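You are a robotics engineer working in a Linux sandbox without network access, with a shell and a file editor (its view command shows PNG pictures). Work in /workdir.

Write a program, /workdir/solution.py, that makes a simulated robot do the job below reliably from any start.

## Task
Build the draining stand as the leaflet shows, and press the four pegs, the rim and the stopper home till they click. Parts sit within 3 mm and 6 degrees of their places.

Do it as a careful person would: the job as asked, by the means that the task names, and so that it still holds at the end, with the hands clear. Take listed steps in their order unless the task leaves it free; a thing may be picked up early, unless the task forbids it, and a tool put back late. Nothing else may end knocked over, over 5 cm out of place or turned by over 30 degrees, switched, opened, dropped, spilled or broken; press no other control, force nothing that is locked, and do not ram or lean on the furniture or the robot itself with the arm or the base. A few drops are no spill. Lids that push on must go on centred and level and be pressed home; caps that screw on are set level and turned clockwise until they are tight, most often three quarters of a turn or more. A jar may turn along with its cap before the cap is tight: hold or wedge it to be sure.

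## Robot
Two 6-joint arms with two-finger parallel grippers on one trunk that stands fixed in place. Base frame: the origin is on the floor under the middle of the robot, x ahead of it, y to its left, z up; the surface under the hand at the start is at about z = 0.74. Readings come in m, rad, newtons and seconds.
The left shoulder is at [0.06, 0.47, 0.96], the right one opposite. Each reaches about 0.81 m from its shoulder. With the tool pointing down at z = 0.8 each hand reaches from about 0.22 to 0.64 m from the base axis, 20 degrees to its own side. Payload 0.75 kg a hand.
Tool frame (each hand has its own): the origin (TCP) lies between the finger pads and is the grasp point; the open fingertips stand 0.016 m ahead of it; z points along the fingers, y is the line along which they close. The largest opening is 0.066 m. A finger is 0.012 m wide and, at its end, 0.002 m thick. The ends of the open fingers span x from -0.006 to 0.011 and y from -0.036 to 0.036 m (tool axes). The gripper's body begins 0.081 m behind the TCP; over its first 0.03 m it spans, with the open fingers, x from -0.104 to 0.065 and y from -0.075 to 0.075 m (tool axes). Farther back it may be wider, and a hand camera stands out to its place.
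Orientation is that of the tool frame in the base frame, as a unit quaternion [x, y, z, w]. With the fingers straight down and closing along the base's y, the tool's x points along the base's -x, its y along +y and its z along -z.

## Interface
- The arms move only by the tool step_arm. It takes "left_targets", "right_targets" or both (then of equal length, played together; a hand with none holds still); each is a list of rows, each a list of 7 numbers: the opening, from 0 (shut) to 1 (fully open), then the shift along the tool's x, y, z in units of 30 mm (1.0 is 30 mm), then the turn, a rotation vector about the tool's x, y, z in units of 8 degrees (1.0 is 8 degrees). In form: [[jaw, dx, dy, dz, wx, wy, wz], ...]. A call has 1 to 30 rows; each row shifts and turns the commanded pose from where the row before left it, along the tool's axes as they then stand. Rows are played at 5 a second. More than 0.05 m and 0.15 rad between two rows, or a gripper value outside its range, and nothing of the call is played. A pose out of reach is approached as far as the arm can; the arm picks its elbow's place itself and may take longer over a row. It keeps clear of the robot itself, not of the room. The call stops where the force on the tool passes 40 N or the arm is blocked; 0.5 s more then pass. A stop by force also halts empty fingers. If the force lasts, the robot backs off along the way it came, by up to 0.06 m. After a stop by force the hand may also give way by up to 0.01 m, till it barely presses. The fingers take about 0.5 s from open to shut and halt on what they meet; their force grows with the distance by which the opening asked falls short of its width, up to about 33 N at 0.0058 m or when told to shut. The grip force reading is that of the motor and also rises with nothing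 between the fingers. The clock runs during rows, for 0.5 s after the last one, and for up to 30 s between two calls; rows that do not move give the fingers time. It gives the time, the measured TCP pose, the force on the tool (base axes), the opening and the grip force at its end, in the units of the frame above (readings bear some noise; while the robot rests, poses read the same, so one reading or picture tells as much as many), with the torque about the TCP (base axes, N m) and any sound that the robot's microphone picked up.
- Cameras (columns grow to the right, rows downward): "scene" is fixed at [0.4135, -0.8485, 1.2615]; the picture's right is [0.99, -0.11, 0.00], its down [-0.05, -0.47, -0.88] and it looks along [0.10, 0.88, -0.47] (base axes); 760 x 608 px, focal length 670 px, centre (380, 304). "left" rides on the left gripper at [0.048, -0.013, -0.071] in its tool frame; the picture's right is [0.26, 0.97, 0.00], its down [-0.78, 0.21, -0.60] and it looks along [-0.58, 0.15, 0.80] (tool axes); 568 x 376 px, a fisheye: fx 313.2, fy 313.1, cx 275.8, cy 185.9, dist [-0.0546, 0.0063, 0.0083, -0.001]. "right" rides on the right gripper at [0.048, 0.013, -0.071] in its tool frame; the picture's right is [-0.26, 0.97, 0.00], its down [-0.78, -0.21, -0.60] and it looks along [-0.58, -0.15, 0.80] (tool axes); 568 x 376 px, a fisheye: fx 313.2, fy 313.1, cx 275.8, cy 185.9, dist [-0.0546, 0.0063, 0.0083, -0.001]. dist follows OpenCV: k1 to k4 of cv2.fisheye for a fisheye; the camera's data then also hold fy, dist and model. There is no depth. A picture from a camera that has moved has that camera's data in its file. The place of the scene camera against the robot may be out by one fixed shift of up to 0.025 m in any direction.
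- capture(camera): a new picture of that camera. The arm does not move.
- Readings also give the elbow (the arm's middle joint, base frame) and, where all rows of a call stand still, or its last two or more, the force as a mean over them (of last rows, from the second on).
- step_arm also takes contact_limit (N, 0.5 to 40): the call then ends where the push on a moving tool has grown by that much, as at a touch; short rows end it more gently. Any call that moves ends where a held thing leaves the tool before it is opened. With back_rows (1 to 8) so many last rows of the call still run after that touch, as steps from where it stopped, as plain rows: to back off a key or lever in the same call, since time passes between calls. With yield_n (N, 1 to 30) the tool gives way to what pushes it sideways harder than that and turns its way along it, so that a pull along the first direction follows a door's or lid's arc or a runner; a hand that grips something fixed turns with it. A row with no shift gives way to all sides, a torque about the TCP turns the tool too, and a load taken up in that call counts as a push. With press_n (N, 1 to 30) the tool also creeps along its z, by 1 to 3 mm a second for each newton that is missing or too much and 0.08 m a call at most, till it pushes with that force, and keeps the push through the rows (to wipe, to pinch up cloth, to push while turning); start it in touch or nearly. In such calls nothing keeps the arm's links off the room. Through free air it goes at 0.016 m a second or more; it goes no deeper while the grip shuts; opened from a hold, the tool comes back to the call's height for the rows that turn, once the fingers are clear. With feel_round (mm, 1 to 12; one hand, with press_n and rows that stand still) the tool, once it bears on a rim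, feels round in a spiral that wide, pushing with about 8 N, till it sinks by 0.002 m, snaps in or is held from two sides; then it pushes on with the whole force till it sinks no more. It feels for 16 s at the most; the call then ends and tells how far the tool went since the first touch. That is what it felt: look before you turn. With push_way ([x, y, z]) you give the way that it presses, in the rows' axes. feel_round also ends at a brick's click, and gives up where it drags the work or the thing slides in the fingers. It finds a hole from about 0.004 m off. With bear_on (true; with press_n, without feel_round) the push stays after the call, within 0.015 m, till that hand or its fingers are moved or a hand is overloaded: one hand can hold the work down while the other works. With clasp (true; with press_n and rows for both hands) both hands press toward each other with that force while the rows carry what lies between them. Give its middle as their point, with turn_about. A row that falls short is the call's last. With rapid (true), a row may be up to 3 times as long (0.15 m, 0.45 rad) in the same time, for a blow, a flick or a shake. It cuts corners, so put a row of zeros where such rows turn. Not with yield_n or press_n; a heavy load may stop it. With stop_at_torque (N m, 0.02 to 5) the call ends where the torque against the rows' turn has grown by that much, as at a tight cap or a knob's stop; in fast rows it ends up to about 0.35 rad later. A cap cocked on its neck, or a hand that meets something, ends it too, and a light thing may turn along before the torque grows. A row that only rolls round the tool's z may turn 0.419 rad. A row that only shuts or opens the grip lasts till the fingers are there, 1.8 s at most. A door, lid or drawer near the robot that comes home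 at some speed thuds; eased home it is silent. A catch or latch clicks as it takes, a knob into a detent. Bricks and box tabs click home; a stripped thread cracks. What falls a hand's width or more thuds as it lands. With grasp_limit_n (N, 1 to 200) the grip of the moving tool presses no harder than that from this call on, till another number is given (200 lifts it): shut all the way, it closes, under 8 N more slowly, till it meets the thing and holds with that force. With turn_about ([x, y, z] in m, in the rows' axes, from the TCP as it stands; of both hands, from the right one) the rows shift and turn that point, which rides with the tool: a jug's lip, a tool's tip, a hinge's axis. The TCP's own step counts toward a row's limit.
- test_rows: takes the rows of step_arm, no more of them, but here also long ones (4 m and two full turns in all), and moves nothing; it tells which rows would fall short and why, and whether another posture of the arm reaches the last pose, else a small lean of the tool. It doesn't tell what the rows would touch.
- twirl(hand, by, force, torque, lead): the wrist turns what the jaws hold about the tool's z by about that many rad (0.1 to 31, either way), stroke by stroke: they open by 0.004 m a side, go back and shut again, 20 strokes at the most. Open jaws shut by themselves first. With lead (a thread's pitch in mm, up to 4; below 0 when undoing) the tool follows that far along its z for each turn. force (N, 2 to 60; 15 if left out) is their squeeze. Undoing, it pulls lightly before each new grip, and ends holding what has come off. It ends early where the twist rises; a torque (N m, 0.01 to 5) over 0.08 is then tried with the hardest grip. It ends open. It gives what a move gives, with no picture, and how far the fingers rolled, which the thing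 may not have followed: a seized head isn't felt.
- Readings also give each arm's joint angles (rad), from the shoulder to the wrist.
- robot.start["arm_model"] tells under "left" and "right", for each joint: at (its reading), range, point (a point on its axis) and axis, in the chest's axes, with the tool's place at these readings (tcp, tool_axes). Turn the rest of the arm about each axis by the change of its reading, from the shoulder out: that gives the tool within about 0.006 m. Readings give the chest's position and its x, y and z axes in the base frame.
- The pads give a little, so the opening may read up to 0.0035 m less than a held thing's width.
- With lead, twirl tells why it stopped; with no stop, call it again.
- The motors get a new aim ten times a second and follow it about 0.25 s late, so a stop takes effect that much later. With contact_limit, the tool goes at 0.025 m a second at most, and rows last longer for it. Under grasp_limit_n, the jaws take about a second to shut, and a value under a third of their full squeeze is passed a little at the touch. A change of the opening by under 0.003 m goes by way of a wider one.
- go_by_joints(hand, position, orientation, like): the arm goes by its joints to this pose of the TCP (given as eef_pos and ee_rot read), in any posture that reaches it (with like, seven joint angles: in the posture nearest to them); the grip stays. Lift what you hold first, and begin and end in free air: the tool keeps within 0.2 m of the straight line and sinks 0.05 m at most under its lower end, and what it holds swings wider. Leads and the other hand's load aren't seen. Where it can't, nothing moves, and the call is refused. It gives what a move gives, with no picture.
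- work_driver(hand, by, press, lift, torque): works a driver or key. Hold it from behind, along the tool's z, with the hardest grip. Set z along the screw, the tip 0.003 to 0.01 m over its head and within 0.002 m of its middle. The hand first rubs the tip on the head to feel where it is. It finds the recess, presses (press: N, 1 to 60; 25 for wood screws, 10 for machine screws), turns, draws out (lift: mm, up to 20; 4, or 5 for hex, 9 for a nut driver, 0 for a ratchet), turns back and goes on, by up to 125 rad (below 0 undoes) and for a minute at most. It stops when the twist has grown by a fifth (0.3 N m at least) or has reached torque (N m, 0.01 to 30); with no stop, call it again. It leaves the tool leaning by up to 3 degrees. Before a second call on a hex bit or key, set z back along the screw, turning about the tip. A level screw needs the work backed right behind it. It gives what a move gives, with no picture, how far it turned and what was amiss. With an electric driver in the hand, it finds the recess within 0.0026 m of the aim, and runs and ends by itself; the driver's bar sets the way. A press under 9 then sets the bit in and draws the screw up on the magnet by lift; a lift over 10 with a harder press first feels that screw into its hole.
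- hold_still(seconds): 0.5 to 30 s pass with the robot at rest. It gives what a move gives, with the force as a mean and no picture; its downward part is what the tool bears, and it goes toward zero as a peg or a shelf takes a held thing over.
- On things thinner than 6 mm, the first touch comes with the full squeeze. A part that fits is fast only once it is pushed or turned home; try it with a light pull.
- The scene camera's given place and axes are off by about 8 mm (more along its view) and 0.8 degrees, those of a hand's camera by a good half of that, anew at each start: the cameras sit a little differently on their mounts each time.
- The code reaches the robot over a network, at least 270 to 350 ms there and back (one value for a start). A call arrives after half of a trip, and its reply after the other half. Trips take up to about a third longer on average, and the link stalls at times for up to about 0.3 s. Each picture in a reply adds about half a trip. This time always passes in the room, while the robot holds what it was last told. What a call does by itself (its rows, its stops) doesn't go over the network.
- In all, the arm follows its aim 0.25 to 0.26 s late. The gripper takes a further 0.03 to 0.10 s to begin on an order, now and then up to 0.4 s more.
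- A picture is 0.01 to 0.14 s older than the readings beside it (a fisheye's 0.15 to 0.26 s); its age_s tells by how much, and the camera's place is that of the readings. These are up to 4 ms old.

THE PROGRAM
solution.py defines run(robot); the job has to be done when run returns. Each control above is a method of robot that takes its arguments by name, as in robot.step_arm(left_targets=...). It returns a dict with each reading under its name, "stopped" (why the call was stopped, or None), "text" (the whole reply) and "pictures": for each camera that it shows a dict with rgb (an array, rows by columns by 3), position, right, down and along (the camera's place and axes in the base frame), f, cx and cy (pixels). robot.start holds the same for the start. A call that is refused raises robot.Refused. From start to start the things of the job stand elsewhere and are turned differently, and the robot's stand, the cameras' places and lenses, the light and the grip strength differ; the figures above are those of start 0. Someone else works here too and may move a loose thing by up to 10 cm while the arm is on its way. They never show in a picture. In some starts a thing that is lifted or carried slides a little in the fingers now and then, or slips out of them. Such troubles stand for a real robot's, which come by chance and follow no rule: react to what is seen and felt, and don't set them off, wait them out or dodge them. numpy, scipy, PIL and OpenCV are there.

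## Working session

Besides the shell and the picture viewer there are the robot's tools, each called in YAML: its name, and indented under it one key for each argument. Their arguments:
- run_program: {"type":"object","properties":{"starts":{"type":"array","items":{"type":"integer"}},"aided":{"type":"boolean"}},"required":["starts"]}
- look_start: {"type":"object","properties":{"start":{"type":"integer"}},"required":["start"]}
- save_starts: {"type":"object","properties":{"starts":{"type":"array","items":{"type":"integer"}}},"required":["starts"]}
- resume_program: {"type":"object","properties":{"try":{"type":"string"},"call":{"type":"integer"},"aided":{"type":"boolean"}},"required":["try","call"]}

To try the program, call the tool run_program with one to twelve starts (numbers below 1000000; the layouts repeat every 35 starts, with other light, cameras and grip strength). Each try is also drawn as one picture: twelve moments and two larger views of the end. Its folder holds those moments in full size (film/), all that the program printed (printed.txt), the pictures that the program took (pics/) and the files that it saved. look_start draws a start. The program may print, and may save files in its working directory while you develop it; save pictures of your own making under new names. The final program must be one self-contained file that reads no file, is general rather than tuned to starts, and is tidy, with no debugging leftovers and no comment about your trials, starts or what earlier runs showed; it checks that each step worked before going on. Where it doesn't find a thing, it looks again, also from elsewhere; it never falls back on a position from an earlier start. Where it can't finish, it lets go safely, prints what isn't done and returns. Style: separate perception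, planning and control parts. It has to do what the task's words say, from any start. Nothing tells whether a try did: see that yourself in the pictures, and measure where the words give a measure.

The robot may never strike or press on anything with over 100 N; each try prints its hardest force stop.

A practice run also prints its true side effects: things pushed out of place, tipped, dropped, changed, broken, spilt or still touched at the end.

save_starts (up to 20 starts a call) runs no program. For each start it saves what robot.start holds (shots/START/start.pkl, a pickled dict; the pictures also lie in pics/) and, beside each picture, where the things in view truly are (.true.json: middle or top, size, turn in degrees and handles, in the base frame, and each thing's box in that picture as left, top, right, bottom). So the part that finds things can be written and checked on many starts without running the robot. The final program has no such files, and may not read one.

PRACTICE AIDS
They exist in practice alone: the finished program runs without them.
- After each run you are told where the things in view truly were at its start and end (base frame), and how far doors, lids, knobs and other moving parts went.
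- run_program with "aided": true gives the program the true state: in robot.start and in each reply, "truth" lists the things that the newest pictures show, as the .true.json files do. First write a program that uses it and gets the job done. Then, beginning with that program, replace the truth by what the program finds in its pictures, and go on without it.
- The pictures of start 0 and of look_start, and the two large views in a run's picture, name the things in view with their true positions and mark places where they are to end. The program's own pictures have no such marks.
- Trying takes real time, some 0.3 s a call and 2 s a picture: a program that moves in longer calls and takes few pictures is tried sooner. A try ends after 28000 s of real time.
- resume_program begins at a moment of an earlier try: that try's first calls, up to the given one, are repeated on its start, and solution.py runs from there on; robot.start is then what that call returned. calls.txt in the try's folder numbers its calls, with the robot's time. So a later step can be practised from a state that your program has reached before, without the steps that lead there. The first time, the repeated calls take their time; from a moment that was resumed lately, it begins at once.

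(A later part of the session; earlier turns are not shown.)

```bash
cd /workdir; cat src/e_fitting.py src/f_kinematics.py
```

```text
from d_camera import *  # DEV
# ======================================================================================
# Perception, part 2: laying a shape over a picture until its edges fit.
# ======================================================================================

EDGE_NOISE = 0.7            # px, of one edge sample
OUTLINE_BIAS = 0.25         # px by which blur may swell or shrink a whole outline


def shown_edges(picture, shape, place, others):
    """The edges of a thing that a picture should show, and their share of all that face the camera."""
    eye = picture.pose[:3, 3]
    edges = shape.edges(carry(inverse(place), eye))
    points = carry(place, edges.point)
    keep = picture.open_at(picture.project(points))
    drawn_in = points + 3 * MM * unit(eye - points)
    for other, other_place in others:
        if keep.any():
            back = inverse(other_place)
            margin = -1 * MM if other is MAT.shape else 0.7 * MM
            keep[keep] = ~other.hides(carry(back, eye), carry(back, drawn_in[keep]), margin)
    return edges[keep], edges.weight[keep].sum() / max(edges.weight.sum(), 1e-9)


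class Overlay:
    """Edges as they show in a picture, and how they move there with a step of their thing."""

    def __init__(self, picture, edges, place):
        self.edges = edges
        points = carry(place, edges.point)
        self.pixels = picture.project(points)
        shift = np.stack([(picture.project(points + 1e-5 * axis) - self.pixels) / 1e-5 for axis in np.eye(3)], axis=2)
        self.motion = np.concatenate([shift, np.cross((points - place[:3, 3])[:, None], shift)], axis=2)
        normals = unit(np.einsum("nij,nj->ni", shift, edges.tangent @ place[:3, :3].T))[:, ::-1] * (1, -1)
        inward = np.einsum("nij,nj->ni", shift, edges.inward @ place[:3, :3].T)
        self.normals = np.where((np.sum(normals * inward, axis=1) > 0)[:, None], -normals, normals)
        self.slope = np.einsum("ni,nij->nj", self.normals, self.motion)

    def doubt(self, covariance):
        """By how many pixels the edges may be off."""
        return float(np.sqrt(np.mean(np.sum(self.slope @ covariance * self.slope, axis=1))))


@dataclass
class Fit:
    """Where a thing fits a picture best, what that tells about its pose, and how well it fits."""
    pose: np.ndarray
    information: np.ndarray
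    pull: np.ndarray            # the gradient that the edges still have against the prior
    agreement: float            # the share of the shown edges that were found in their places
    share: float                # the share of the thing's edges that show
    found: float                # the number of edge samples that were found in their places
    surprise: float             # the distance from the prior, in standard deviations
    overlay: Overlay  # DEV
    hits: np.ndarray  # DEV


class Blobs:
    """A picture's colour maps, blurred to several scales, for finding a thing from far off."""

    def __init__(self, picture, maps=None):
        self.picture, self.maps, self.blurred = picture, dict(maps or {}), {}

    def map(self, colour, scale):
        picture = self.picture
        if colour not in self.maps:
            self.maps[colour] = spot_map(picture, picture.spots) if colour == STEEL else picture.colours[colour]
        if (colour, scale) not in self.blurred:
            known = (picture.blocked == 0).astype(np.float32)
            size = (2 * int(scale * 1.2) + 1,) * 2
            total, count = (cv2.blur(cv2.blur(m, size), size) for m in (self.maps[colour] * known, known))
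            self.blurred[colour, scale] = total / np.maximum(count, 0.05)
        return self.blurred[colour, scale]

    def scores(self, overlay, steps, scale):
        """How well the outlines fit the colours after each of many steps."""
        edges = overlay.edges
        pixels = overlay.pixels + (steps @ overlay.motion.reshape(-1, 6).T).reshape(len(steps), -1, 2)
        usable = self.picture.open_at(pixels.reshape(-1, 2)).reshape(pixels.shape[:2])
        response = np.zeros(pixels.shape[:2])
        for colour in np.unique(edges.colour):
            mine = edges.colour == colour
            image, across = self.map(colour, scale), overlay.normals[mine] * (scale + 1.5)
            if colour == STEEL:
                response[:, mine] = sample(image, pixels[:, mine])
            else:
                response[:, mine] = sample(image, pixels[:, mine] - across) - sample(image, pixels[:, mine] + across)
        return np.mean(response * usable, axis=1)


def spot_map(picture, spots):
    image = np.zeros((picture.height, picture.width), np.float32)
    for spot in spots.astype(int):
        cv2.circle(image, tuple(map(int, spot)), 3, 1.0, -1)
    return image


def coarse_overlay(picture, shape, place, others):
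    edges, _ = shown_edges(picture, shape, place, others)
    edges = edges[(edges.kind == OUTLINE) | (edges.kind == SPOT)]
    return Overlay(picture, edges[::len(edges) // 130 + 1], place) if len(edges) >= 8 else None


def search(blobs, shape, place, covariance, others):
    """The pose within the prior at which a thing's outline fits the colours best, by annealed sampling."""
    random = np.random.default_rng(0)
    stiffness, spread, best = np.linalg.inv(covariance), covariance, place
    for _ in range(7):
        overlay = coarse_overlay(blobs.picture, shape, best, others)
        if overlay is None:
            break
        doubt = overlay.doubt(spread)
        scale = 8 if doubt > 14 else 4 if doubt > 6 else 2 if doubt > 2.5 else 1
        steps = random.standard_normal((500, 6)) @ np.linalg.cholesky(spread).T
        steps[0] = 0
        offsets = steps + difference(best, place)
        scores = blobs.scores(overlay, steps, scale)
        scores -= 0.006 * max(scores.max(), 0.05) * np.sum(offsets @ stiffness * offsets, axis=1)
        elite = steps[np.argsort(-scores)[:30]]
        best = nudged(best, elite[:5].mean(axis=0))
        spread = 0.8 * np.cov(elite.T) + 0.1 * spread
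        if doubt < 1.5:
            break
    return best


def refine(picture, shape, start, place, covariance, others, reaches):
    """Pulls a thing from a starting pose onto the nearest edges; place and covariance are its prior."""
    stiffness = np.zeros((7, 7))
    stiffness[:6, :6], stiffness[6, 6] = np.linalg.inv(covariance), OUTLINE_BIAS ** -2
    best = start
    for k, reach in enumerate(reaches):
        if k == 0 or k == len(reaches) - 1 or reaches[k - 1] > 4:
            edges, share = shown_edges(picture, shape, best, others)
            if len(edges) < 8:
                return None
        overlay = Overlay(picture, edges, best)
        offset, strength = picture.find_edges(overlay.pixels, overlay.normals, edges, reach)
        slope = np.c_[overlay.slope, edges.kind == OUTLINE]
        step, prior = np.zeros(7), np.r_[difference(best, place), 0]
        for width in np.maximum(np.array([1, 0.6, 0.4, 0.3]) * reach, 0.9):
            weight = strength * edges.weight / (1 + ((offset - slope @ step) / width) ** 2) ** 2 / max(EDGE_NOISE, reach / 4) ** 2
            information = slope.T @ (slope * weight[:, None])
            step = np.linalg.solve(information + stiffness, slope.T @ (weight * offset) - stiffness @ prior)
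        best = nudged(best, step[:6])
    hits = edges.weight * ramp(strength, 0.1, 0.5) * (np.abs(offset - slope @ step) < 1.1)
    information = information[:6, :6] - np.outer(information[6, :6], information[6, :6]) / (information[6, 6] + stiffness[6, 6])
    moved = difference(best, place)
    pull = stiffness[:6, :6] @ moved
    return Fit(best, information, pull, hits.sum() / edges.weight.sum(), share, hits.sum(), float(np.sqrt(moved @ pull)),
               overlay, hits,  # DEV
               )


def align(picture, shape, place, covariance, others=(), blobs=None):
    """The best fit of a thing in a picture, given its prior; None if too little of it shows."""
    edges, _ = shown_edges(picture, shape, place, others)
    if len(edges) < 8:
        return None
    doubt = Overlay(picture, edges, place).doubt(covariance)
    if doubt < 1.0:
        return refine(picture, shape, place, place, covariance, others, (3, 2))
    fits = [refine(picture, shape, place, place, covariance, others, (8, 5, 3, 2) if doubt > 2 else (5, 3, 2))]
    if doubt > 3 and (doubt > 6 or fits[0] is None or fits[0].agreement < 0.7):
        start = search(blobs or Blobs(picture), shape, place, covariance, others)
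        fits.append(refine(picture, shape, start, place, covariance, others, (3, 3, 2, 2) if shape is SLEEVE.shape else (7, 4, 3, 2)))
    return max(filter(None, fits), key=lambda fit: fit.found * fit.agreement, default=None)
from e_fitting import *  # DEV
# ======================================================================================
# The kinematics of an arm.
# ======================================================================================

MOVING_JOINTS = [0, 1, 3, 4, 5, 6]


def about_z(angle):
    c, s, one, zero = np.cos(angle), np.sin(angle), np.ones_like(angle), np.zeros_like(angle)
    return np.stack([c, -s, zero, s, c, zero, zero, zero, one], axis=-1).reshape(np.shape(angle) + (3, 3))


def about_y(angle):
    c, s, one, zero = np.cos(angle), np.sin(angle), np.ones_like(angle), np.zeros_like(angle)
    return np.stack([c, zero, s, zero, one, zero, -s, zero, c], axis=-1).reshape(np.shape(angle) + (3, 3))


class Chain:
    """A waist, a shoulder, an elbow and a spherical wrist, measured from the robot's arm model."""

    def __init__(self, model, chest):
        angles, points, axes = (np.array(model[key], float)[MOVING_JOINTS] for key in ("at", "point", "axis"))
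        self.limits = np.array(model["range"], float)[MOVING_JOINTS]
        self.sense = np.sign(axes[0, 2])
        self.shoulder = points[1] + chest
        upper = points[2] - points[1]
        self.upper, self.fore, self.hand = norm(upper), norm(points[4] - points[2]), norm(model["tcp"] - points[4])
        self.crook = np.arctan2(upper @ about_z(self.sense * angles[0])[:, 0], upper[2]) - angles[1]

    def links(self, joints):
        """The elbow, the wrist and the tool's pose."""
        waist = about_z(self.sense * joints[0])
        forearm = waist @ about_y(joints[1] + joints[2])
        elbow = self.shoulder + self.upper * (waist @ about_y(joints[1] + self.crook))[:, 2]
        wrist = elbow + self.fore * forearm[:, 2]
        tool = forearm @ about_z(self.sense * joints[3]) @ about_y(joints[4]) @ about_z(self.sense * joints[5])
        return elbow, wrist, pose(wrist + self.hand * tool[:, 2], tool)

    def forward(self, joints):
        return self.links(joints)[2]

    def backward(self, tools):
        """The joints for one pose or many (elbow up, wrist bent down); NaN where they are out of reach."""
        way = tools[..., :3, 3] - self.hand * tools[..., :3, 2] - self.shoulder
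        span = np.linalg.norm(way, axis=-1)
        cosine = (span ** 2 - self.upper ** 2 - self.fore ** 2) / (2 * self.upper * self.fore)
        bend = np.arccos(np.where(np.abs(cosine) <= 1, cosine, np.nan))
        waist = np.arctan2(way[..., 1], way[..., 0])
        lift = np.arctan2(np.hypot(way[..., 0], way[..., 1]), way[..., 2]) \
            - np.arctan2(self.fore * np.sin(bend), self.upper + self.fore * np.cos(bend))
        rest = np.swapaxes(about_z(waist) @ about_y(lift + bend), -1, -2) @ tools[..., :3, :3]
        roll = np.arctan2(rest[..., 1, 2], rest[..., 0, 2])
        pitch = np.arccos(np.clip(rest[..., 2, 2], -1, 1))
        spin = np.arctan2(rest[..., 2, 1], -rest[..., 2, 0])
        return np.stack([self.sense * waist, lift - self.crook, bend + self.crook,
                         self.sense * roll, pitch, self.sense * spin], axis=-1)

    def jacobian(self, joints):
        """The step of the tool for each joint's turn."""
        elbow, wrist, tool = self.links(joints)
        waist = about_z(self.sense * joints[0])
        forearm = waist @ about_y(joints[1] + joints[2])
        axes = np.array([self.sense * EZ, waist[:, 1], waist[:, 1], self.sense * forearm[:, 2],
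                         (forearm @ about_z(self.sense * joints[3]))[:, 1], self.sense * tool[:3, 2]])
        points = np.array([self.shoulder, self.shoulder, elbow, wrist, wrist, wrist])
        return np.c_[np.cross(axes, tool[:3, 3] - points), axes].T
```

```bash
cd /workdir; cat src/g_scene.py
```

```text
from f_kinematics import *  # DEV
# ======================================================================================
# Perception, part 3: one Kalman filter over the errors of both arms and the poses of all things.
# ======================================================================================

FIT_NOISE = scatter(0.08 * MM, 0.06 * DEG)      # what no single picture can tell better
SLACK = np.array([1.2, 1.5, 1.5, 2.0, 2.0, 2.0]) * 1e-3     # rad: joint errors that the arm model misses
SLACK_RANGE = 0.35                              # rad of travel over which they change


class Unknown:
    """Six numbers of the belief: a pose, or a value for each joint."""

    def __init__(self, value, span):
        self.value, self.span = value, span

    def nudge(self, step):
        self.value = nudged(self.value, step) if self.value.ndim == 2 else self.value + step


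class Belief:
    """The covariance of all unknowns. Rows say how a step depends on the steps of all unknowns."""

    def __init__(self):
        self.unknowns, self.covariance = [], np.zeros((0, 0))

    def add(self, value, covariance):
        size = len(self.covariance)
        self.covariance = np.pad(self.covariance, (0, 6))
        self.unknowns.append(Unknown(value, slice(size, size + 6)))
        self.loosen(self.unknowns[-1], covariance)
        return self.unknowns[-1]

    def rows(self, *terms):
        rows = np.zeros((6, len(self.covariance)))
        for unknown, matrix in terms:
            rows[:, unknown.span] += matrix
        return rows

    def spread(self, rows):
        return rows @ self.covariance @ rows.T

    def loosen(self, unknown, covariance, keep=1.0):
        """Keeps a share of an unknown's error and adds a new one."""
        self.covariance[unknown.span] *= keep
        self.covariance[:, unknown.span] *= keep
        self.covariance[unknown.span, unknown.span] += covariance

    def rewrite(self, unknown, value, rows):
        """Gives an unknown a new meaning, as a function of the others."""
        across, own = rows @ self.covariance, self.spread(rows)
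        self.covariance[unknown.span], self.covariance[:, unknown.span] = across, across.T
        self.covariance[unknown.span, unknown.span] = own
        unknown.value = value

    def learn(self, rows, information, evidence, noise):
        """Takes in a measurement of a step, given as its information matrix and vector."""
        across = self.covariance @ rows.T
        mix = np.linalg.inv(np.eye(6) + information @ (rows @ across + noise))
        change = across @ mix @ evidence
        self.covariance -= across @ mix @ information @ across.T
        self.covariance = (self.covariance + self.covariance.T) / 2
        for unknown in self.unknowns:
            unknown.nudge(change[unknown.span])


class Arm:
    """Where an arm truly is at given readings: its joints' offsets, its stand and its camera's mount."""

    def __init__(self, name, start, belief):
        self.name, self.belief = name, belief
        self.side = 1 if name == "left" else -1
        self.chain = Chain(start["arm_model"][name], np.array(start["chest position"], float))
        self.told_mount = inverse(self.told_tool(start)) @ Picture(start["pictures"][name]).told
        self.stand = belief.add(pose(self.chain.shoulder), 0)
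        self.offsets, self.sag, self.slack = (belief.add(np.zeros(6), 0) for _ in range(3))
        self.mount = belief.add(self.told_mount, scatter(4.5 * MM, 0.3 * DEG))
        self.joints, self.gap = self.chain.backward(self.told_tool(start)), OPENING
        self.distrust()

    def distrust(self):
        """Keeps the estimates of the arm's errors but forgets how sure they were."""
        self.belief.loosen(self.stand, scatter(8 * MM, 0.7 * DEG), keep=0)
        self.belief.loosen(self.offsets, np.diag(np.array([25, 25, 25, 45, 45, 45]) ** 2 * 1e-6), keep=0)
        self.belief.loosen(self.sag, np.diag(np.array([1e-3, 15, 15, 15, 15, 1e-3]) ** 2 * 1e-6), keep=0)
        self.belief.loosen(self.slack, np.diag(SLACK ** 2), keep=0)

    def told_tool(self, reading):
        return pose(reading[self.name + "_eef_pos"], Rotation.from_quat(reading[self.name + "_ee_rot"]).as_matrix())

    def move_to(self, joints):
        keep = np.exp(-norm(joints - self.joints) / SLACK_RANGE)
        self.belief.loosen(self.slack, np.diag(SLACK ** 2) * (1 - keep ** 2), keep)
        self.slack.value = self.slack.value * keep
        self.joints = joints

    def loads(self, joints):
        """How hard gravity turns each joint, roughly between -1 and 1."""
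        upper, fore = np.sin(joints[..., 1] + self.chain.crook), np.sin(joints[..., 1] + joints[..., 2])
        roll, pitch, zero = self.chain.sense * joints[..., 3], joints[..., 4], np.zeros_like(upper)
        level = np.cos(joints[..., 1] + joints[..., 2])
        hand = fore * np.cos(pitch) + level * np.sin(pitch) * np.cos(roll)
        return np.stack([zero, 0.55 * upper + 0.35 * fore + 0.1 * hand - 0.6, 0.75 * fore + 0.25 * hand - 0.7,
                         -fore * np.sin(pitch) * np.sin(roll), fore * np.cos(pitch) * np.cos(roll) + level * np.sin(pitch), zero], axis=-1)

    def errors(self, joints):
        return self.offsets.value + self.slack.value + self.sag.value * self.loads(joints)

    def footing(self):
        return self.stand.value @ pose(-self.chain.shoulder)

    def links(self, joints):
        """The true elbow, wrist and tool's pose at given readings."""
        elbow, wrist, tool = self.chain.links(joints + self.errors(joints))
        footing = self.footing()
        return carry(footing, elbow), carry(footing, wrist), footing @ tool

    def tool(self, joints=None):
        return self.links(self.joints if joints is None else joints)[2]

    def camera(self):
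        return self.tool() @ self.mount.value

    def solve(self, tools):
        """The readings at which the tool truly is at one pose or many; NaN where it cannot get there."""
        true = self.chain.backward(inverse(self.footing()) @ tools)
        return true - self.errors(true - self.errors(true))

    def tool_rows(self, point):
        """How the tool's step about a point depends on the arm's unknowns."""
        joints = self.joints + self.errors(self.joints)
        turning = lever(self.tool()[:3, 3], point) @ in_axes(self.stand.value[:3, :3]) @ self.chain.jacobian(joints)
        return self.belief.rows((self.stand, lever(self.stand.value[:3, 3], point)), (self.offsets, turning),
                                (self.slack, turning), (self.sag, turning * self.loads(self.joints)))

    def riding_rows(self, unknown, point):
        """The same for a frame that rides on the tool."""
        tool = self.tool()
        own = lever(carry(tool, unknown.value[:3, 3]), point) @ in_axes(tool[:3, :3])
        return self.tool_rows(point) + self.belief.rows((unknown, own))

    def hulls(self):
        """The gripper and the forearm as convex pieces in the base frame."""
        elbow, wrist, tool = self.links(self.joints)
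        cube = corners(30, 30, -30, 30) * MM
        return [carry(tool, hull) for hull in finger_hulls(self.gap) + body_hulls(self.side)] \
            + [np.vstack([cube + wrist, cube + elbow])]


class Thing:
    """A thing of the job. Its unknown is its pose in the base frame or, while it is held, in the tool's."""

    def __init__(self, kind, belief):
        self.kind, self.shape, self.belief = kind, kind.shape, belief
        self.unknown = belief.add(np.eye(4), 0)
        self.found, self.holder = False, None

    @property
    def pose(self):
        return self.holder.tool() @ self.unknown.value if self.holder else self.unknown.value

    @property
    def middle(self):
        return carry(self.pose, self.shape.middle)

    def rows(self, point):
        if self.holder:
            return self.holder.riding_rows(self.unknown, point)
        return self.belief.rows((self.unknown, lever(self.pose[:3, 3], point)))

    def play(self, covariance, pivot=None, place=None):
        """The covariance of the thing's step from that of a motion about a pivot; a round thing has no spin."""
        place = self.pose if place is None else place
        middle = carry(place, self.shape.middle)
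        to_middle, unspun = lever(middle if pivot is None else pivot, middle), np.eye(6)
        if self.kind.folds == 0:
            unspun[3:, 3:] -= 0.99 * np.outer(place[:3, 2], place[:3, 2])
        matrix = lever(middle, place[:3, 3]) @ unspun @ to_middle
        return matrix @ covariance @ matrix.T

    def expect(self, place, covariance, beside=None):
        """Starts afresh from a pose, which may be known only against another thing."""
        self.found, self.holder = True, None
        self.belief.rewrite(self.unknown, place, beside.rows(place[:3, 3]) if beside else self.belief.rows())
        self.belief.loosen(self.unknown, covariance)

    def loosen(self, covariance, pivot=None):
        """Allows for a motion, given in the base frame, that the thing may have made."""
        axes = in_axes(self.holder.tool()[:3, :3].T) if self.holder else np.eye(6)
        self.belief.loosen(self.unknown, axes @ self.play(covariance, pivot) @ axes.T)

    def attach(self, arm):
        place, tool = self.pose, arm.tool()
        rows = in_axes(tool[:3, :3].T) @ (self.rows(place[:3, 3]) - arm.tool_rows(place[:3, 3]))
        self.belief.rewrite(self.unknown, inverse(tool) @ place, rows)
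        self.holder = arm

    def detach(self):
        place = self.pose
        self.belief.rewrite(self.unknown, place, self.rows(place[:3, 3]))
        self.holder = None


@dataclass(eq=False)
class View:
    """A picture with the arm that took it and the readings of both arms at that time."""
    picture: Picture
    arm: Arm
    postures: dict


class Scene:
    """All that is known about the arms and the things."""

    def __init__(self, start):
        belief = self.belief = Belief()
        self.left, self.right = self.arms = [Arm(name, start, belief) for name in ("left", "right")]
        kinds = [BASE, MAT, HOOP_HOLDER, PEG_HOLDER, BAR, SLEEVE, RIM, GRID, STOPPER] + [RAIL] * 2 + [HOOP] * 6 + [PEG] * 4
        self.things = [Thing(kind, belief) for kind in kinds]
        self.base, self.mat, self.hoop_holder, self.peg_holder, self.bar, self.sleeve, self.rim, self.grid, self.stopper = self.things[:9]
        self.rails, self.hoops, self.pegs = self.things[9:11], self.things[11:17], self.things[17:]

    def known(self, *but):
        return [thing for thing in self.things if thing.found and thing not in but]

    def bodies(self, *but):
        return [(thing.shape, thing.pose) for thing in self.known(*but)]

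    def view(self, arm, data):
        picture = Picture(data)
        postures = {each: (each.joints, each.gap) for each in self.arms}
        postures[arm] = (arm.chain.backward(picture.told @ inverse(arm.told_mount)), arm.gap)
        return View(picture, arm, postures)

    def enter(self, view):
        """Puts the arms where they were for a view, and its camera where it is now believed to have been."""
        for arm, (joints, gap) in view.postures.items():
            arm.move_to(joints)
            arm.gap = gap
        view.picture.pose = view.arm.camera()
        view.picture.block_out([hull for arm in self.arms for hull in arm.hulls()[:6 if arm is view.arm else None]])

    def against_camera(self, view, thing):
        point = thing.pose[:3, 3]
        return thing.rows(point) - view.arm.riding_rows(view.arm.mount, point)

    def fit(self, view, thing, blobs=None):
        """How a thing fits a view that has been entered; nothing is learnt from it yet."""
        view.picture.pose = view.arm.camera()
        covariance = self.belief.spread(self.against_camera(view, thing)) + FIT_NOISE
        return align(view.picture, thing.shape, thing.pose, covariance, self.bodies(thing), blobs)

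    def accept(self, view, thing, fit):
        evidence = fit.information @ difference(fit.pose, thing.pose) + fit.pull
        self.belief.learn(self.against_camera(view, thing), fit.information, evidence, FIT_NOISE)
        view.picture.pose = view.arm.camera()

    def observe(self, view, things=None):
        """Learns from all things that a view shows, the surest first, and returns their fits."""
        self.enter(view)
        blobs, fits = Blobs(view.picture), {}
        for thing in things or self.known():
            fit = self.fit(view, thing, blobs) if thing.found else None
            if fit:
                fits[thing] = fit
                if convincing(thing, fit):
                    self.accept(view, thing, fit)
        hook('observed', self, view, fits)  # DEV
        return fits

    def fit_mount(self, arm, views):
        """Finds the camera's place on the gripper from the outlines of the open fingers."""
        data = dict(views[0].picture.data, rgb=np.median([view.picture.rgb for view in views], axis=0))
        picture = Picture(data)
        picture.colours[BLACK] = ramp(picture.smooth.max(axis=2), 100, 60)
        rows = -self.belief.rows((arm.mount, lever(arm.mount.value[:3, 3], np.zeros(3))))
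        for noise in (scatter(1 * MM, 0.3 * DEG), FIT_NOISE):
            picture.pose = arm.mount.value
            fit = refine(picture, FINGERS, np.eye(4), np.eye(4), self.belief.spread(rows) + FIT_NOISE, (), (45, 30, 18, 10, 5, 3, 2))
            self.belief.learn(rows, fit.information, fit.information @ difference(fit.pose, np.eye(4)) + fit.pull, noise)
        return fit.agreement


def convincing(thing, fit):
    return fit is not None and fit.agreement > 0.45 and fit.found > 12 and fit.surprise < 7


def hook(*args):  # DEV
    for f in HOOKS: f(*args)  # DEV
HOOKS = []  # DEV
```

```bash
cd /workdir; cat dev/vis.py dev/lib0.py dev/t1.py dev/t2.py dev/ba.py dev/sheet.py dev/plot.py; cat solution.py; cat tr.py; ls shots/0 shots/0/pics runs/006_start15 runs/007_start15 | head -80
```

```text
import sys; sys.path[:0]=['/workdir/src','/workdir/dev']
import pickle,time,glob,os
import importlib
globals().update({k:v for k,v in vars(importlib.import_module(os.path.basename(sorted(glob.glob('/workdir/src/[a-z]_*.py'))[-1])[:-3])).items() if not k.startswith('__')})
from sheet import sheet
from plot import plot
np.set_printoptions(precision=2,suppress=True,linewidth=200)
def load(run):
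    log=pickle.load(open(f'/workdir/runs/{run}/log.pkl','rb')); return [e for e in log if e[0]=='pic']
def start_of(s): return pickle.load(open(f'/workdir/shots/{s%35}/start.pkl','rb'))
def draw(p,fits,s=1,text='',names=True):
    im=cv2.resize(np.ascontiguousarray(p.rgb[:,:,::-1]).astype(np.uint8),None,fx=s,fy=s,interpolation=cv2.INTER_CUBIC)
    cv2.drawContours(im,cv2.findContours(cv2.resize(p.blocked,None,fx=s,fy=s,interpolation=0),cv2.RETR_LIST,1)[0],-1,(120,60,60))
    for t,f in fits.items():
        for u,h in zip(f.overlay.pixels,f.hits):
            cv2.circle(im,tuple(np.rint(((u+.5)*s-.5)*8).astype(int)),int(2+2*s),(0,255,255) if h>.05 else (0,0,255),-1,cv2.LINE_AA,3)
        if names: cv2.putText(im,f'{f.agreement:.2f}',tuple((f.overlay.pixels.mean(0)*s).astype(int)),0,.4,(255,0,255) if convincing(t,f) else (0,0,255),1)
    cv2.putText(im,text,(4,im.shape[0]-6),0,.5,(0,0,255),1)
    return im
import numpy as np, pickle
from scipy.spatial.transform import Rotation as Ro
IDX=[0,1,3,4,5,6]
def rot(v):
    return Ro.from_rotvec(v).as_matrix()
def mk(R,p):
    T=np.eye(4); T[:3,:3]=R; T[:3,3]=p; return T
def rv(R): return Ro.from_matrix(R).as_rotvec()
def pose(r,h): return mk(Ro.from_quat(r[h+'_ee_rot']).as_matrix(),r[h+'_eef_pos'])
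DOWN=np.diag([-1.,1,-1])
def tool(p,yaw=0,lean=0,roll=0):
    return mk(rot([0,0,np.radians(yaw)])@rot([0,-np.radians(lean),0])@rot([np.radians(roll),0,0])@DOWN,p)
class H:
    def __init__(s,robot,h,log):
        s.r=robot;s.h=h;s.cmd=pose(robot.start,h);s.jaw=1;s.last=robot.start;s.log=log
    def rows(s,poses,jaw=None,**kw):
        if jaw is not None: s.jaw=jaw
        for k in range(0,len(poses),30):
            rows=[]
            for P in poses[k:k+30]:
                D=np.linalg.inv(s.cmd)@P
                rows.append([float(s.jaw)]+list(map(float,D[:3,3]/.03))+list(map(float,rv(D[:3,:3])/np.radians(8)))); s.cmd=P.copy()
            s.last=s.r.step_arm(**{s.h+'_targets':rows},**kw)
            s.log.append(('move',s.h,s.cmd.copy(),{k:v for k,v in s.last.items() if k not in('pictures','truth')}))
            if s.last['stopped']: print('STOP',s.last['stopped']); break
        return s.last
    def path(s,G,step=.04,A=None):
        A=s.cmd if A is None else A
        w=rv(G[:3,:3]@A[:3,:3].T); n=int(max(1,np.ceil(np.linalg.norm(G[:3,3]-A[:3,3])/step),np.ceil(np.linalg.norm(w)/(.14*step/.04))))
        return [mk(rot(w*t)@A[:3,:3],A[:3,3]+(G[:3,3]-A[:3,3])*t) for t in np.arange(1,n+1)/n]
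    def to(s,G,jaw=None,step=.04,still=2,**kw):
        return s.rows(s.path(G,step)+[G]*still,jaw,**kw)
    def meas(s): return pose(s.last,s.h)
    def shot(s,tag=''):
        c=s.r.capture(camera=s.h)
        s.log.append(('pic',s.h,tag,c['pictures'][s.h],c.get('truth'),{k:v for k,v in s.last.items() if k not in('pictures','truth')}))
        return c['pictures'][s.h]
from vis import *
run,s,dx,dy=sys.argv[1],int(sys.argv[2]),float(sys.argv[3]),float(sys.argv[4])
st=start_of(s); P=load(run); S=Scene(st); V=[]
for e in P:
    if e[2][0]=='r':
        a=S.left if e[1]=='left' else S.right; o=S.right if a is S.left else S.left
        o.joints=o.solve(pose((.3,.5*o.side,1.05),np.diag([-1.,1,-1]))); V.append(S.view(a,e[3]))
for a in S.arms:
    v=[x for x in V if x.arm is a]
    if v: print(a.name,len(v),S.fit_mount(a,v[:10]),difference(a.mount.value,a.told_mount)*1e3)
flat=scatter((.003,.003,.0001),(.001,.001,.01))
o=lambda x,y,z=.752,yaw=0: flat_pose(x+dx,y+dy,z,yaw*DEG)
S.base.expect(o(.525,.015,yaw=-90),flat); S.mat.expect(o(.4793,.0152),flat); S.hoop_holder.expect(o(.55,.295),flat); S.peg_holder.expect(o(.585,-.2645),flat)
S.bar.expect(o(.37,.015,yaw=90),flat)
for t,x in zip(S.rails,(.365,.42)): t.expect(o(x,.28,yaw=90),flat)
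for t,k in zip(S.hoops,HOOP_SLOTS): t.expect(S.hoop_holder.pose@k,scatter(.0005,.02),S.hoop_holder)
for t,k in zip(S.pegs,PEG_SLOTS): t.expect(S.peg_holder.pose@k,scatter(.0005,(.02,.02,.001)),S.peg_holder)
t0=time.time(); ims=[]
for it in range(2):
    for a in S.arms: a.distrust()
    ag={}; ims=[]
    for v in V:
        S.enter(v); P0=v.arm.tool(); F=S.observe(v); d=difference(v.arm.tool(),P0)
        for t,f in F.items(): ag.setdefault(t.kind.name,[]).append(f.agreement)
        ims.append(draw(v.picture,F,text=f'{norm(d[:3])*1e3:.1f}mm {norm(d[3:])/DEG:.2f}'))
        print(f'{norm(d[:3])*1e3:.1f}',end=' ')
    print(); print(time.time()-t0,{k:round(np.mean(v),2) for k,v in ag.items()})
    for a in S.arms: print(a.offsets.value*1e3,a.sag.value*1e3,difference(a.stand.value,pose(a.chain.shoulder))*1e3,difference(a.mount.value,a.told_mount)*1e3)
sheet(ims[::max(1,len(ims)//9)][:9],'/workdir/v/s.png',3)
from ba import *
dx,dy=.05,.1
st=start_of(15); S=Scene(st); V=[]
for e in load('006_start15')+load('007_start15'):
    if e[2][0]=='r':
        a=S.left if e[1]=='left' else S.right; o=S.right if a is S.left else S.left
        o.joints=o.solve(pose((.3,.5*o.side,1.05),np.diag([-1.,1,-1]))); V.append(S.view(a,e[3]))
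for a in S.arms: S.fit_mount(a,[x for x in V if x.arm is a][:10])
flat=scatter((.003,.003,.00001),(.0001,.0001,.01)); ex=scatter(1e-5,1e-5)
o=lambda x,y,z=.752,yaw=0: flat_pose(x+dx,y+dy,z,yaw*DEG)
S.base.expect(o(.525,.015,yaw=-90),scatter(.002,.002)); S.mat.expect(o(.4793,.0152),flat); S.hoop_holder.expect(o(.55,.295),ex); S.peg_holder.expect(o(.585,-.2645),ex)
for t,x in zip(S.rails,(.365,.42)): t.expect(o(x,.28,yaw=90),ex)
for t,k in zip(S.hoops,HOOP_SLOTS): t.expect(S.hoop_holder.pose@k,scatter(.0003,.02))
for t,k in zip(S.pegs,PEG_SLOTS): t.expect(S.peg_holder.pose@k,scatter(.0003,(.02,.02,.001)))
S.grid.expect(pose((.395,-.105,.752)),scatter(.0003,1e-4)); S.rim.expect(pose((.451,-.279,.752)),scatter((.001,.001,.0002),(.01,.01,.001)))
S.sleeve.expect(flat_pose(.54,-.161,.752,-11*DEG),scatter(.0003,(.0001,.0001,.1))); S.stopper.expect(pose((.594,-.298,.752),turn(EX*np.pi/2)),scatter(.002,(.01,.001,.1)))
for it in range(2):
    for a in S.arms: a.distrust()
    cams=[]
    for v in V: S.observe(v); cams.append(v.arm.camera())
for t in(S.base,S.mat,S.sleeve,S.rim,S.stopper): print(t.kind.name,t.pose[:3,3]*1e3,turn_of(t.pose[:3,:3])/DEG)
def ob(*ts,near=.35): return [(v.picture,c,k,S.bodies(t)) for k,t in enumerate(ts) for v,c in zip(V,cams) if norm(c[:3,3]-t.middle)<near],[t.pose for t in ts]
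R=(3,2,2,2)
O=ob(S.base); O=(O[0],[o(.525,.015,yaw=-90)])
f=tune(base_shape,O,[k for k in inspect.signature(base_shape).parameters if k!='floor'],R,posesig=ex)[2]
tune(rail_shape,ob(*S.rails),['half_y','height','hole','end_hole','sunk'],R,posesig=ex)
tune(rim_shape,ob(S.rim),['flange','spigot','bore','shoulder','height'],R,posesig=scatter((.001,.001,1e-5),1e-3))
tune(sleeve_shape,ob(S.sleeve),['radius','bore','height','first_row','row_pitch','spot'],R,posesig=scatter((.001,.001,1e-5),(.001,.001,.1)))
tune(mat_shape,ob(S.mat,near=1),['half_x','half_y'],R,posesig=scatter((.003,.003,1e-5),1e-3))
sheet(crops(f,3,620),'/workdir/v/s.png',3)
pickle.dump([(v.picture.data,c) for v,c in zip(V,cams)],open('cams15.pkl','wb'))
from vis import *
import inspect
from scipy.spatial import cKDTree
def tune(builder,obs,free,reaches=(6,4,3,2,2,2),fixed={},slack=scatter(.0005,.003),posesig=scatter(.005,.05),show=None,kind=None,verbose=True):
    """obs: list of (picture, pose or group id, others); poses: per group. obs=(picture,camera pose,group,others)"""
    obs,poses=obs; par={k:v.default for k,v in inspect.signature(builder).parameters.items()}; par.update(fixed); n=len(free); G=len(poses); poses=list(poses); P0=list(poses); sl=[np.zeros(6) for _ in obs]
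    for reach in reaches:
        sh=builder(**par); sh2=[builder(**dict(par,**{k:par[k]+.003})) for k in free]
        N=n+1+6*G; H=np.zeros((N,N)); g=np.zeros(N); back=[]; ag=[]; fits=[]
        for i,(p,cam,grp,others) in enumerate(obs):
            p.pose=cam; T=nudged(poses[grp],sl[i]); e,_=shown_edges(p,sh,T,others)
            if len(e)<10: back.append(None); continue
            o=Overlay(p,e,T); r,s=p.find_edges(o.pixels,o.normals,e,reach); w=s*e.weight/(1+(r/max(.6,reach/2.5))**2)**2
            J=np.zeros((len(e),N+6)); eye=carry(inverse(T),cam[:3,3])
            for c,s2 in enumerate(sh2):
                e2=Edges.join([x for el in s2.drawing for x in el.edges(eye)]); d,ix=cKDTree(e2.point).query(e.point)
                J[:,c]=np.where(d<2e-5,np.sum(((e2.point[ix]-e.point)@T[:3,:3].T)*o.slope[:,:3],1)/.003,0)
            J[:,n]=e.kind==OUTLINE; J[:,n+1+6*grp:n+7+6*grp]=o.slope; J[:,N:]=o.slope
            A=J.T@(J*w[:,None]); b=J.T@(w*r); K=np.linalg.inv(slack)*.25; b[N:]-=K@sl[i]; C=np.linalg.inv(A[N:,N:]+K)
            H+=A[:N,:N]-A[:N,N:]@C@A[N:,:N]; g+=b[:N]-A[:N,N:]@C@b[N:]; back.append((C,A[N:,:N],b[N:]))
            hits=e.weight*ramp(s,.1,.5)*(np.abs(r)<1.1); ag.append((hits.sum(),e.weight.sum())); fits.append((p,Fit(T,0,0,hits.sum()/e.weight.sum(),1,hits.sum(),0,o,hits)))
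        R=np.diag(np.r_[[.3]*n,30,np.tile(.25/np.diag(posesig),G)]); g[n+1:]-=R[n+1:,n+1:]@np.concatenate([difference(a,b) for a,b in zip(poses,P0)])
        x=np.linalg.solve(H+R,g); sd=.5*np.sqrt(np.diag(np.linalg.inv(H+R)))
        for c,k in enumerate(free): par[k]=round(par[k]+float(x[c]),3)
        poses=[nudged(T,x[n+1+6*k:n+7+6*k]) for k,T in enumerate(poses)]
        for i,bk in enumerate(back):
            if bk: sl[i]=sl[i]+bk[0]@(bk[2]-bk[1]@x)
    if verbose: print(builder.__name__,len(ag),'views agree %.2f'%(np.sum(ag,0)[0]/np.sum(ag,0)[1]),'bias %.2f'%x[n],{k:f'{par[k]:.2f}~{sd[c]:.2f}' for c,k in enumerate(free)},poses[0][:3,3]*1e3,poses[0][:3,2])
    return par,poses,fits
def crops(fits,count=6,size=300):
    out=[]
    for p,f in sorted(fits,key=lambda a:-np.ptp(a[1].overlay.pixels,axis=0).prod())[:count]:
        c=(f.overlay.pixels.min(0)+f.overlay.pixels.max(0))/2; r=np.ptp(f.overlay.pixels,axis=0).max()*.6+5; k=size/2/r
        im=cv2.warpAffine(np.ascontiguousarray(p.rgb[:,:,::-1]),np.array([[k,0,size/2-k*c[0]],[0,k,size/2-k*c[1]]]),(size,size),flags=cv2.INTER_CUBIC); im=(255*(im/255)**.75).astype(np.uint8)
        for u,h in zip(f.overlay.pixels,f.hits): cv2.circle(im,tuple(np.rint(((u-c)*k+size/2)*8).astype(int)),7,(0,255,255) if h>.05 else (0,0,255),-1,cv2.LINE_AA,3)
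        out.append(im)
    return out+[np.zeros((size,size,3),np.uint8)]*(count-len(out))
import pickle,sys,cv2,numpy as np
def sheet(ims,out,cols=3,scale=1):
    ims=[cv2.resize(i,None,fx=scale,fy=scale,interpolation=cv2.INTER_CUBIC) if scale!=1 else i for i in ims]
    while len(ims)%cols: ims.append(np.zeros_like(ims[0]))
    cv2.imwrite(out,np.vstack([np.hstack(ims[i:i+cols]) for i in range(0,len(ims),cols)]))
if __name__=='__main__':
    log=pickle.load(open(sys.argv[1],'rb')); pics=[e for e in log if e[0]=='pic']
    sel=eval(sys.argv[2]); ims=[]
    for i in sel:
        im=pics[i][3]['rgb'][:,:,::-1].copy(); cv2.putText(im,f'{i} {pics[i][2]}',(5,370),0,.6,(0,0,255),2); ims.append(im)
    sheet(ims,'/workdir/v/s.png',int(sys.argv[3]) if len(sys.argv)>3 else 3,float(sys.argv[4]) if len(sys.argv)>4 else 1)
import numpy as np,cv2
COL=[(200,0,0),(0,0,220),(0,150,0),(150,0,150),(0,150,200),(90,90,90)]
def plot(series,title='',w=420,h=220,line=True):
    im=np.full((h,w,3),255,np.uint8); S=[(np.arange(len(s)),np.asarray(s)) if not isinstance(s,tuple) else tuple(map(np.asarray,s)) for s in series]
    X=np.concatenate([s[0] for s in S]);Y=np.concatenate([s[1] for s in S]); x0,x1,y0,y1=X.min(),X.max()+1e-9,np.nanmin(Y),np.nanmax(Y)+1e-9
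    f=lambda x,y:(int(35+(x-x0)/(x1-x0)*(w-45)),int(h-15-(y-y0)/(y1-y0)*(h-35)))
    for y in np.linspace(y0,y1,5): cv2.line(im,f(x0,y),f(x1,y),(225,225,225)); cv2.putText(im,f'{y:.3g}',(0,f(x0,y)[1]+3),0,.35,(0,0,0))
    for x in np.linspace(x0,x1,5): cv2.putText(im,f'{x:.3g}',(f(x,y0)[0]-15,h-2),0,.35,(0,0,0))
    for k,(x,y) in enumerate(S):
        P=[f(a,b) for a,b in zip(x,y) if np.isfinite(b)]
        for p in P: cv2.circle(im,p,2,COL[k%6],-1)
        if line: cv2.polylines(im,[np.array(P)],False,COL[k%6],1,cv2.LINE_AA)
    cv2.putText(im,title,(40,12),0,.45,(0,0,0)); return im
import sys; sys.path[:0]=['/workdir/dev','/workdir/src']
from lib0 import *
from e_kinematics import Chain
def run(robot):
    log=[]; rng=np.random.default_rng(1)
    for h,sg in(('left',1),('right',-1)):
        A=H(robot,h,log); C=Chain(robot.start['arm_model'][h],np.array(robot.start['chest position']))
        for k,P in enumerate((tool([.40,sg*.12,.93],0,20),tool([.42,sg*.4,.95],sg*40,0))):
            A.to(P,still=3); q0=C.backward(P); q=q0.copy(); log.append(('mark',h,k))
            for i in range(45):
                if i%5==0: sgn=-np.sign(q-q0+rng.normal(0,.004,6)); size=rng.choice([.002,.004,.007,.012],6)*[1,2,1,1,1,1]
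                q=q+sgn*size; G=C.forward(q); A.rows([G]*3)
                if i%15==14:
                    r=robot.hold_still(seconds=3); log.append(('hold',h,A.cmd.copy(),{k:v for k,v in r.items() if k not in('pictures','truth')}))
        A.to(tool([.35,sg*.45,1.0]))
    pickle.dump(log,open('log.pkl','wb'))
import json,glob,pickle
for s in range(35):
    th={}
    for c in ['scene','left','right']:
        for t in json.load(open(f'shots/{s}/pics/000_{c}.true.json'))['things']:
            th[(t['name'],tuple(t['centre']))]=t
    d=pickle.load(open(f'shots/{s}/start.pkl','rb'))
    out=[]
    seen=set()
    for (n,c),t in th.items():
        if n in('plate hoop','glass peg'):
            if n in seen: continue
            seen.add(n)
        out.append(f"{n.split()[-1]} {c[0]*1000:.0f},{c[1]*1000:.0f},{c[2]*1000:.0f} y{t['yaw']:.0f}"+(f" T{t['tilt']}" if t['tilt'] else ''))
    print(s,' | '.join(out))
runs/006_start15:
calls.txt
film
film.png
log.pkl
pics
printed.txt
solution.py

runs/007_start15:
calls.txt
film
film.png
log.pkl
pics
printed.txt
solution.py

shots/0:
pics
start.pkl

shots/0/pics:
000_left.json
000_left.png
000_left.true.json
000_right.json
000_right.png
000_right.true.json
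000_scene.json
000_scene.png
000_scene.true.json
```

View /workdir/start0/pics/000_scene.png

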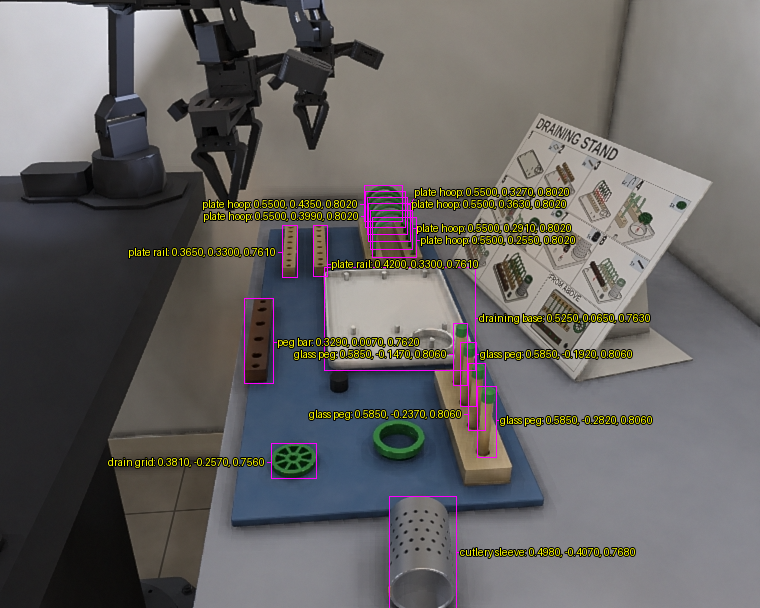

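```bash
cd /workdir; python3 tr.py | head -120
```

```text
0 base 525,65,763 y-90 | rail 365,330,761 y-90 | rail 420,330,761 y-90 | bar 329,7,762 y-90 | hoop 550,435,802 y-90 | grid 381,-257,756 y-68 | sleeve 498,-407,768 y174 T90 | peg 585,-147,806 y-90
1 base 530,15,763 y-90 | rail 584,465,749 y175 | rail 376,372,761 y62 | bar 375,14,762 y-90 | hoop 553,385,802 y-90 | grid 489,-443,744 y70 | sleeve 570,-415,782 y83 | peg 591,-198,806 y-90
2 base 525,15,763 y-90 | rail 322,240,761 y82 | rail 437,420,760 y96 T6 | bar 370,15,762 y-90 | hoop 550,385,802 y-90 | grid 520,-226,756 y6 | sleeve 523,-423,782 y57 | peg 585,-197,806 y-90
3 base 525,15,763 y-90 | rail 331,311,761 y-99 | rail 439,307,761 y94 | bar 370,15,762 y-90 | hoop 550,385,802 y-90 | grid 457,-296,756 y-17 | sleeve 433,-374,794 y-14 | peg 585,-197,806 y-90
4 base 525,15,763 y-90 | rail 551,455,749 y3 | rail 420,280,761 y-90 | bar 331,116,762 y-88 | hoop 550,385,802 y-90 | grid 597,-430,744 y-68 | sleeve 671,-305,782 y-178 | peg 585,-197,806 y-90
5 base 529,20,763 y-89 | rail 357,247,761 y-106 | rail 420,283,761 y-89 | bar 374,17,762 y-89 | hoop 548,390,802 y-89 | grid 412,-366,756 y-1 | sleeve 512,-288,794 y6 | peg 593,-192,806 y-89
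6 base 471,112,763 y-90 | rail 482,574,749 y-8 | rail 365,376,761 y-90 | bar 304,170,762 y-83 | hoop 494,482,802 y-90 | grid 416,-352,744 y-38 | sleeve 633,-156,782 y163 | peg 532,-100,806 y-90
7 base 575,15,763 y-90 | rail 362,193,758 y-95 T29 | rail 461,303,761 y83 | bar 388,-43,762 y-83 | hoop 600,385,802 y-90 | grid 434,-228,756 y-41 | sleeve 594,-419,788 y105 T13 | peg 635,-197,806 y-90
8 base 525,15,763 y-90 | rail 365,280,761 y-90 | rail 420,280,761 y-90 | bar 370,15,762 y-90 | hoop 550,385,802 y-90 | grid 398,-308,756 y3 | sleeve 481,-283,794 y14 | peg 585,-197,806 y-90
9 base 525,15,763 y-90 | rail 365,280,761 y-90 | rail 560,446,749 y-178 | bar 366,47,762 y-81 | hoop 550,385,802 y-90 | grid 505,-447,744 y-163 | sleeve 335,-129,794 y-120 | peg 585,-197,806 y-90
10 base 478,111,763 y-89 | rail 314,374,761 y-89 | rail 373,505,761 y-105 | bar 323,109,762 y-89 | hoop 497,481,802 y-89 | grid 437,-153,756 y-76 | sleeve 445,-350,768 y9 T90 | peg 541,-100,806 y-89
11 base 525,15,763 y-90 | rail 520,472,749 y178 | rail 329,330,761 y102 | bar 344,-17,762 y-71 | hoop 550,385,802 y-90 | grid 522,-195,756 y-94 | sleeve 673,-333,782 y109 | peg 585,-197,806 y-90
12 base 525,15,763 y-90 | rail 463,450,749 y176 | rail 420,280,761 y-90 | bar 370,15,762 y-90 | hoop 550,385,802 y-90 | grid 499,-176,756 y-23 | sleeve 384,-458,768 y177 T90 | peg 585,-197,806 y-90
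13 base 522,33,763 y-90 | rail 479,477,749 y-15 | rail 339,397,761 y91 | bar 355,97,762 y-89 | hoop 544,403,802 y-90 | grid 709,-307,744 y36 | sleeve 486,-342,794 y-111 | peg 583,-179,806 y-90
14 base 521,35,763 y-91 | rail 339,373,761 y70 | rail 441,325,761 y-102 | bar 382,7,762 y-96 | hoop 551,405,802 y-91 | grid 412,-303,756 y5 | sleeve 431,-228,794 y13 | peg 578,-178,806 y-91
15 base 575,115,763 y-90 | rail 415,380,761 y-90 | rail 470,380,761 y-90 | bar 420,115,762 y-90 | hoop 600,485,802 y-90 | grid 395,-105,756 y59 | sleeve 540,-161,794 y-11 | peg 635,-97,806 y-90
16 base 525,15,763 y-90 | rail 351,301,761 y-110 | rail 445,437,759 y-103 T6 | bar 334,-19,762 y-100 | hoop 550,385,802 y-90 | grid 494,-348,756 y109 | sleeve 590,-429,782 y-91 | peg 585,-197,806 y-90
17 base 519,7,763 y-89 | rail 356,271,761 y-89 | rail 411,271,761 y-89 | bar 364,6,762 y-89 | hoop 540,378,802 y-89 | grid 760,-293,744 y61 | sleeve 487,-357,794 y-134 | peg 581,-205,806 y-89
18 base 530,126,763 y-89 | rail 352,305,761 y107 | rail 443,444,761 y-93 | bar 346,61,762 y100 | hoop 547,496,802 y-89 | grid 413,-130,756 y83 | sleeve 514,-336,768 y-4 T90 | peg 594,-86,806 y-89
19 base 575,15,763 y-90 | rail 415,280,761 y-90 | rail 499,341,761 y-84 | bar 404,-27,762 y85 | hoop 600,385,802 y-90 | grid 584,-438,744 y-2 | sleeve 521,-290,794 y3 | peg 635,-197,806 y-90
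20 base 525,65,763 y-90 | rail 364,206,761 y-89 | rail 481,495,749 y-7 | bar 350,-33,762 y-100 | hoop 550,435,802 y-90 | grid 318,-187,756 y-118 T31 | sleeve 446,-140,794 y178 | peg 585,-147,806 y-90
21 base 475,15,763 y-90 | rail 333,291,761 y97 | rail 403,279,761 y80 | bar 286,6,762 y-99 | hoop 500,385,802 y-90 | grid 460,-225,756 y72 | sleeve 458,-314,794 y-94 | peg 535,-197,806 y-90
22 base 525,15,763 y-90 | rail 365,280,761 y-90 | rail 455,278,761 y84 | bar 374,-4,762 y-78 | hoop 550,385,802 y-90 | grid 453,-197,756 y47 | sleeve 668,-315,782 y-19 | peg 585,-198,806 y-90
23 base 526,49,763 y-90 | rail 344,404,761 y-80 | rail 419,313,761 y-90 | bar 371,48,762 y-90 | hoop 548,419,802 y-90 | grid 703,-228,744 y145 | sleeve 512,-197,794 y-78 | peg 588,-163,806 y-90
24 base 525,15,763 y-90 | rail 378,341,761 y71 | rail 617,455,749 y-178 | bar 370,15,762 y-90 | hoop 550,385,802 y-90 | grid 738,-403,744 y176 | sleeve 437,-464,768 y-176 T90 | peg 585,-197,806 y-90
25 base 525,15,763 y-90 | rail 340,315,761 y-108 | rail 421,319,761 y91 | bar 329,-80,762 y88 | hoop 550,385,802 y-90 | grid 713,-242,744 y-99 | sleeve 587,-431,782 y101 | peg 585,-197,806 y-90
26 base 525,15,763 y-90 | rail 343,314,761 y91 | rail 464,288,761 y88 | bar 370,15,762 y-90 | hoop 550,385,802 y-90 | grid 431,-402,751 y-140 T17 | sleeve 471,-284,794 y-5 | peg 585,-197,806 y-90
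27 base 578,18,763 y-89 | rail 411,278,761 y-89 | rail 512,335,761 y97 | bar 382,-21,762 y82 | hoop 593,388,802 y-89 | grid 439,-170,756 y-9 | sleeve 680,-413,788 y-176 T13 | peg 644,-193,806 y-89
28 base 575,65,763 y-90 | rail 362,387,758 y95 T29 | rail 470,330,761 y-90 | bar 420,65,762 y-90 | hoop 600,435,802 y-90 | grid 392,-332,756 y29 | sleeve 538,-208,794 y-124 | peg 635,-147,806 y-90
29 base 541,-3,763 y96 | rail 368,337,761 y-85 | rail 603,456,749 y-12 | bar 370,15,762 y-90 | hoop 550,385,802 y-90 | grid 510,-399,751 y8 T19 | sleeve 490,-320,794 y-90 | peg 585,-197,806 y-90
30 base 525,15,763 y-90 | rail 431,361,761 y99 | rail 573,450,749 y-171 | bar 349,-12,762 y-67 | hoop 550,385,802 y-90 | grid 391,-328,756 y-1 | sleeve 469,-364,794 y-173 | peg 585,-197,806 y-90
31 base 475,115,763 y-90 | rail 315,380,761 y-90 | rail 368,472,761 y97 | bar 271,75,762 y92 | hoop 500,485,802 y-90 | grid 685,-210,744 y4 | sleeve 383,-282,794 y-125 | peg 535,-97,806 y-90
32 base 520,18,763 y-90 | rail 362,320,761 y-96 | rail 438,450,758 y76 T5 | bar 365,17,762 y-90 | hoop 543,389,802 y-90 | grid 444,-214,756 y-92 | sleeve 473,-415,788 y-173 T13 | peg 581,-194,806 y-90
33 base 517,13,763 y-90 | rail 449,427,749 y-1 | rail 318,213,761 y89 | bar 350,-40,762 y-93 | hoop 541,383,802 y-90 | grid 497,-237,756 y49 | sleeve 666,-273,788 y60 T14 | peg 578,-200,806 y-90
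34 base 525,15,763 y-90 | rail 334,291,761 y81 | rail 446,378,761 y84 | bar 359,-52,762 y-102 | hoop 550,385,802 y-90 | grid 668,-313,744 y-114 | sleeve 317,-442,768 y175 T90 | peg 585,-197,806 y-90
```

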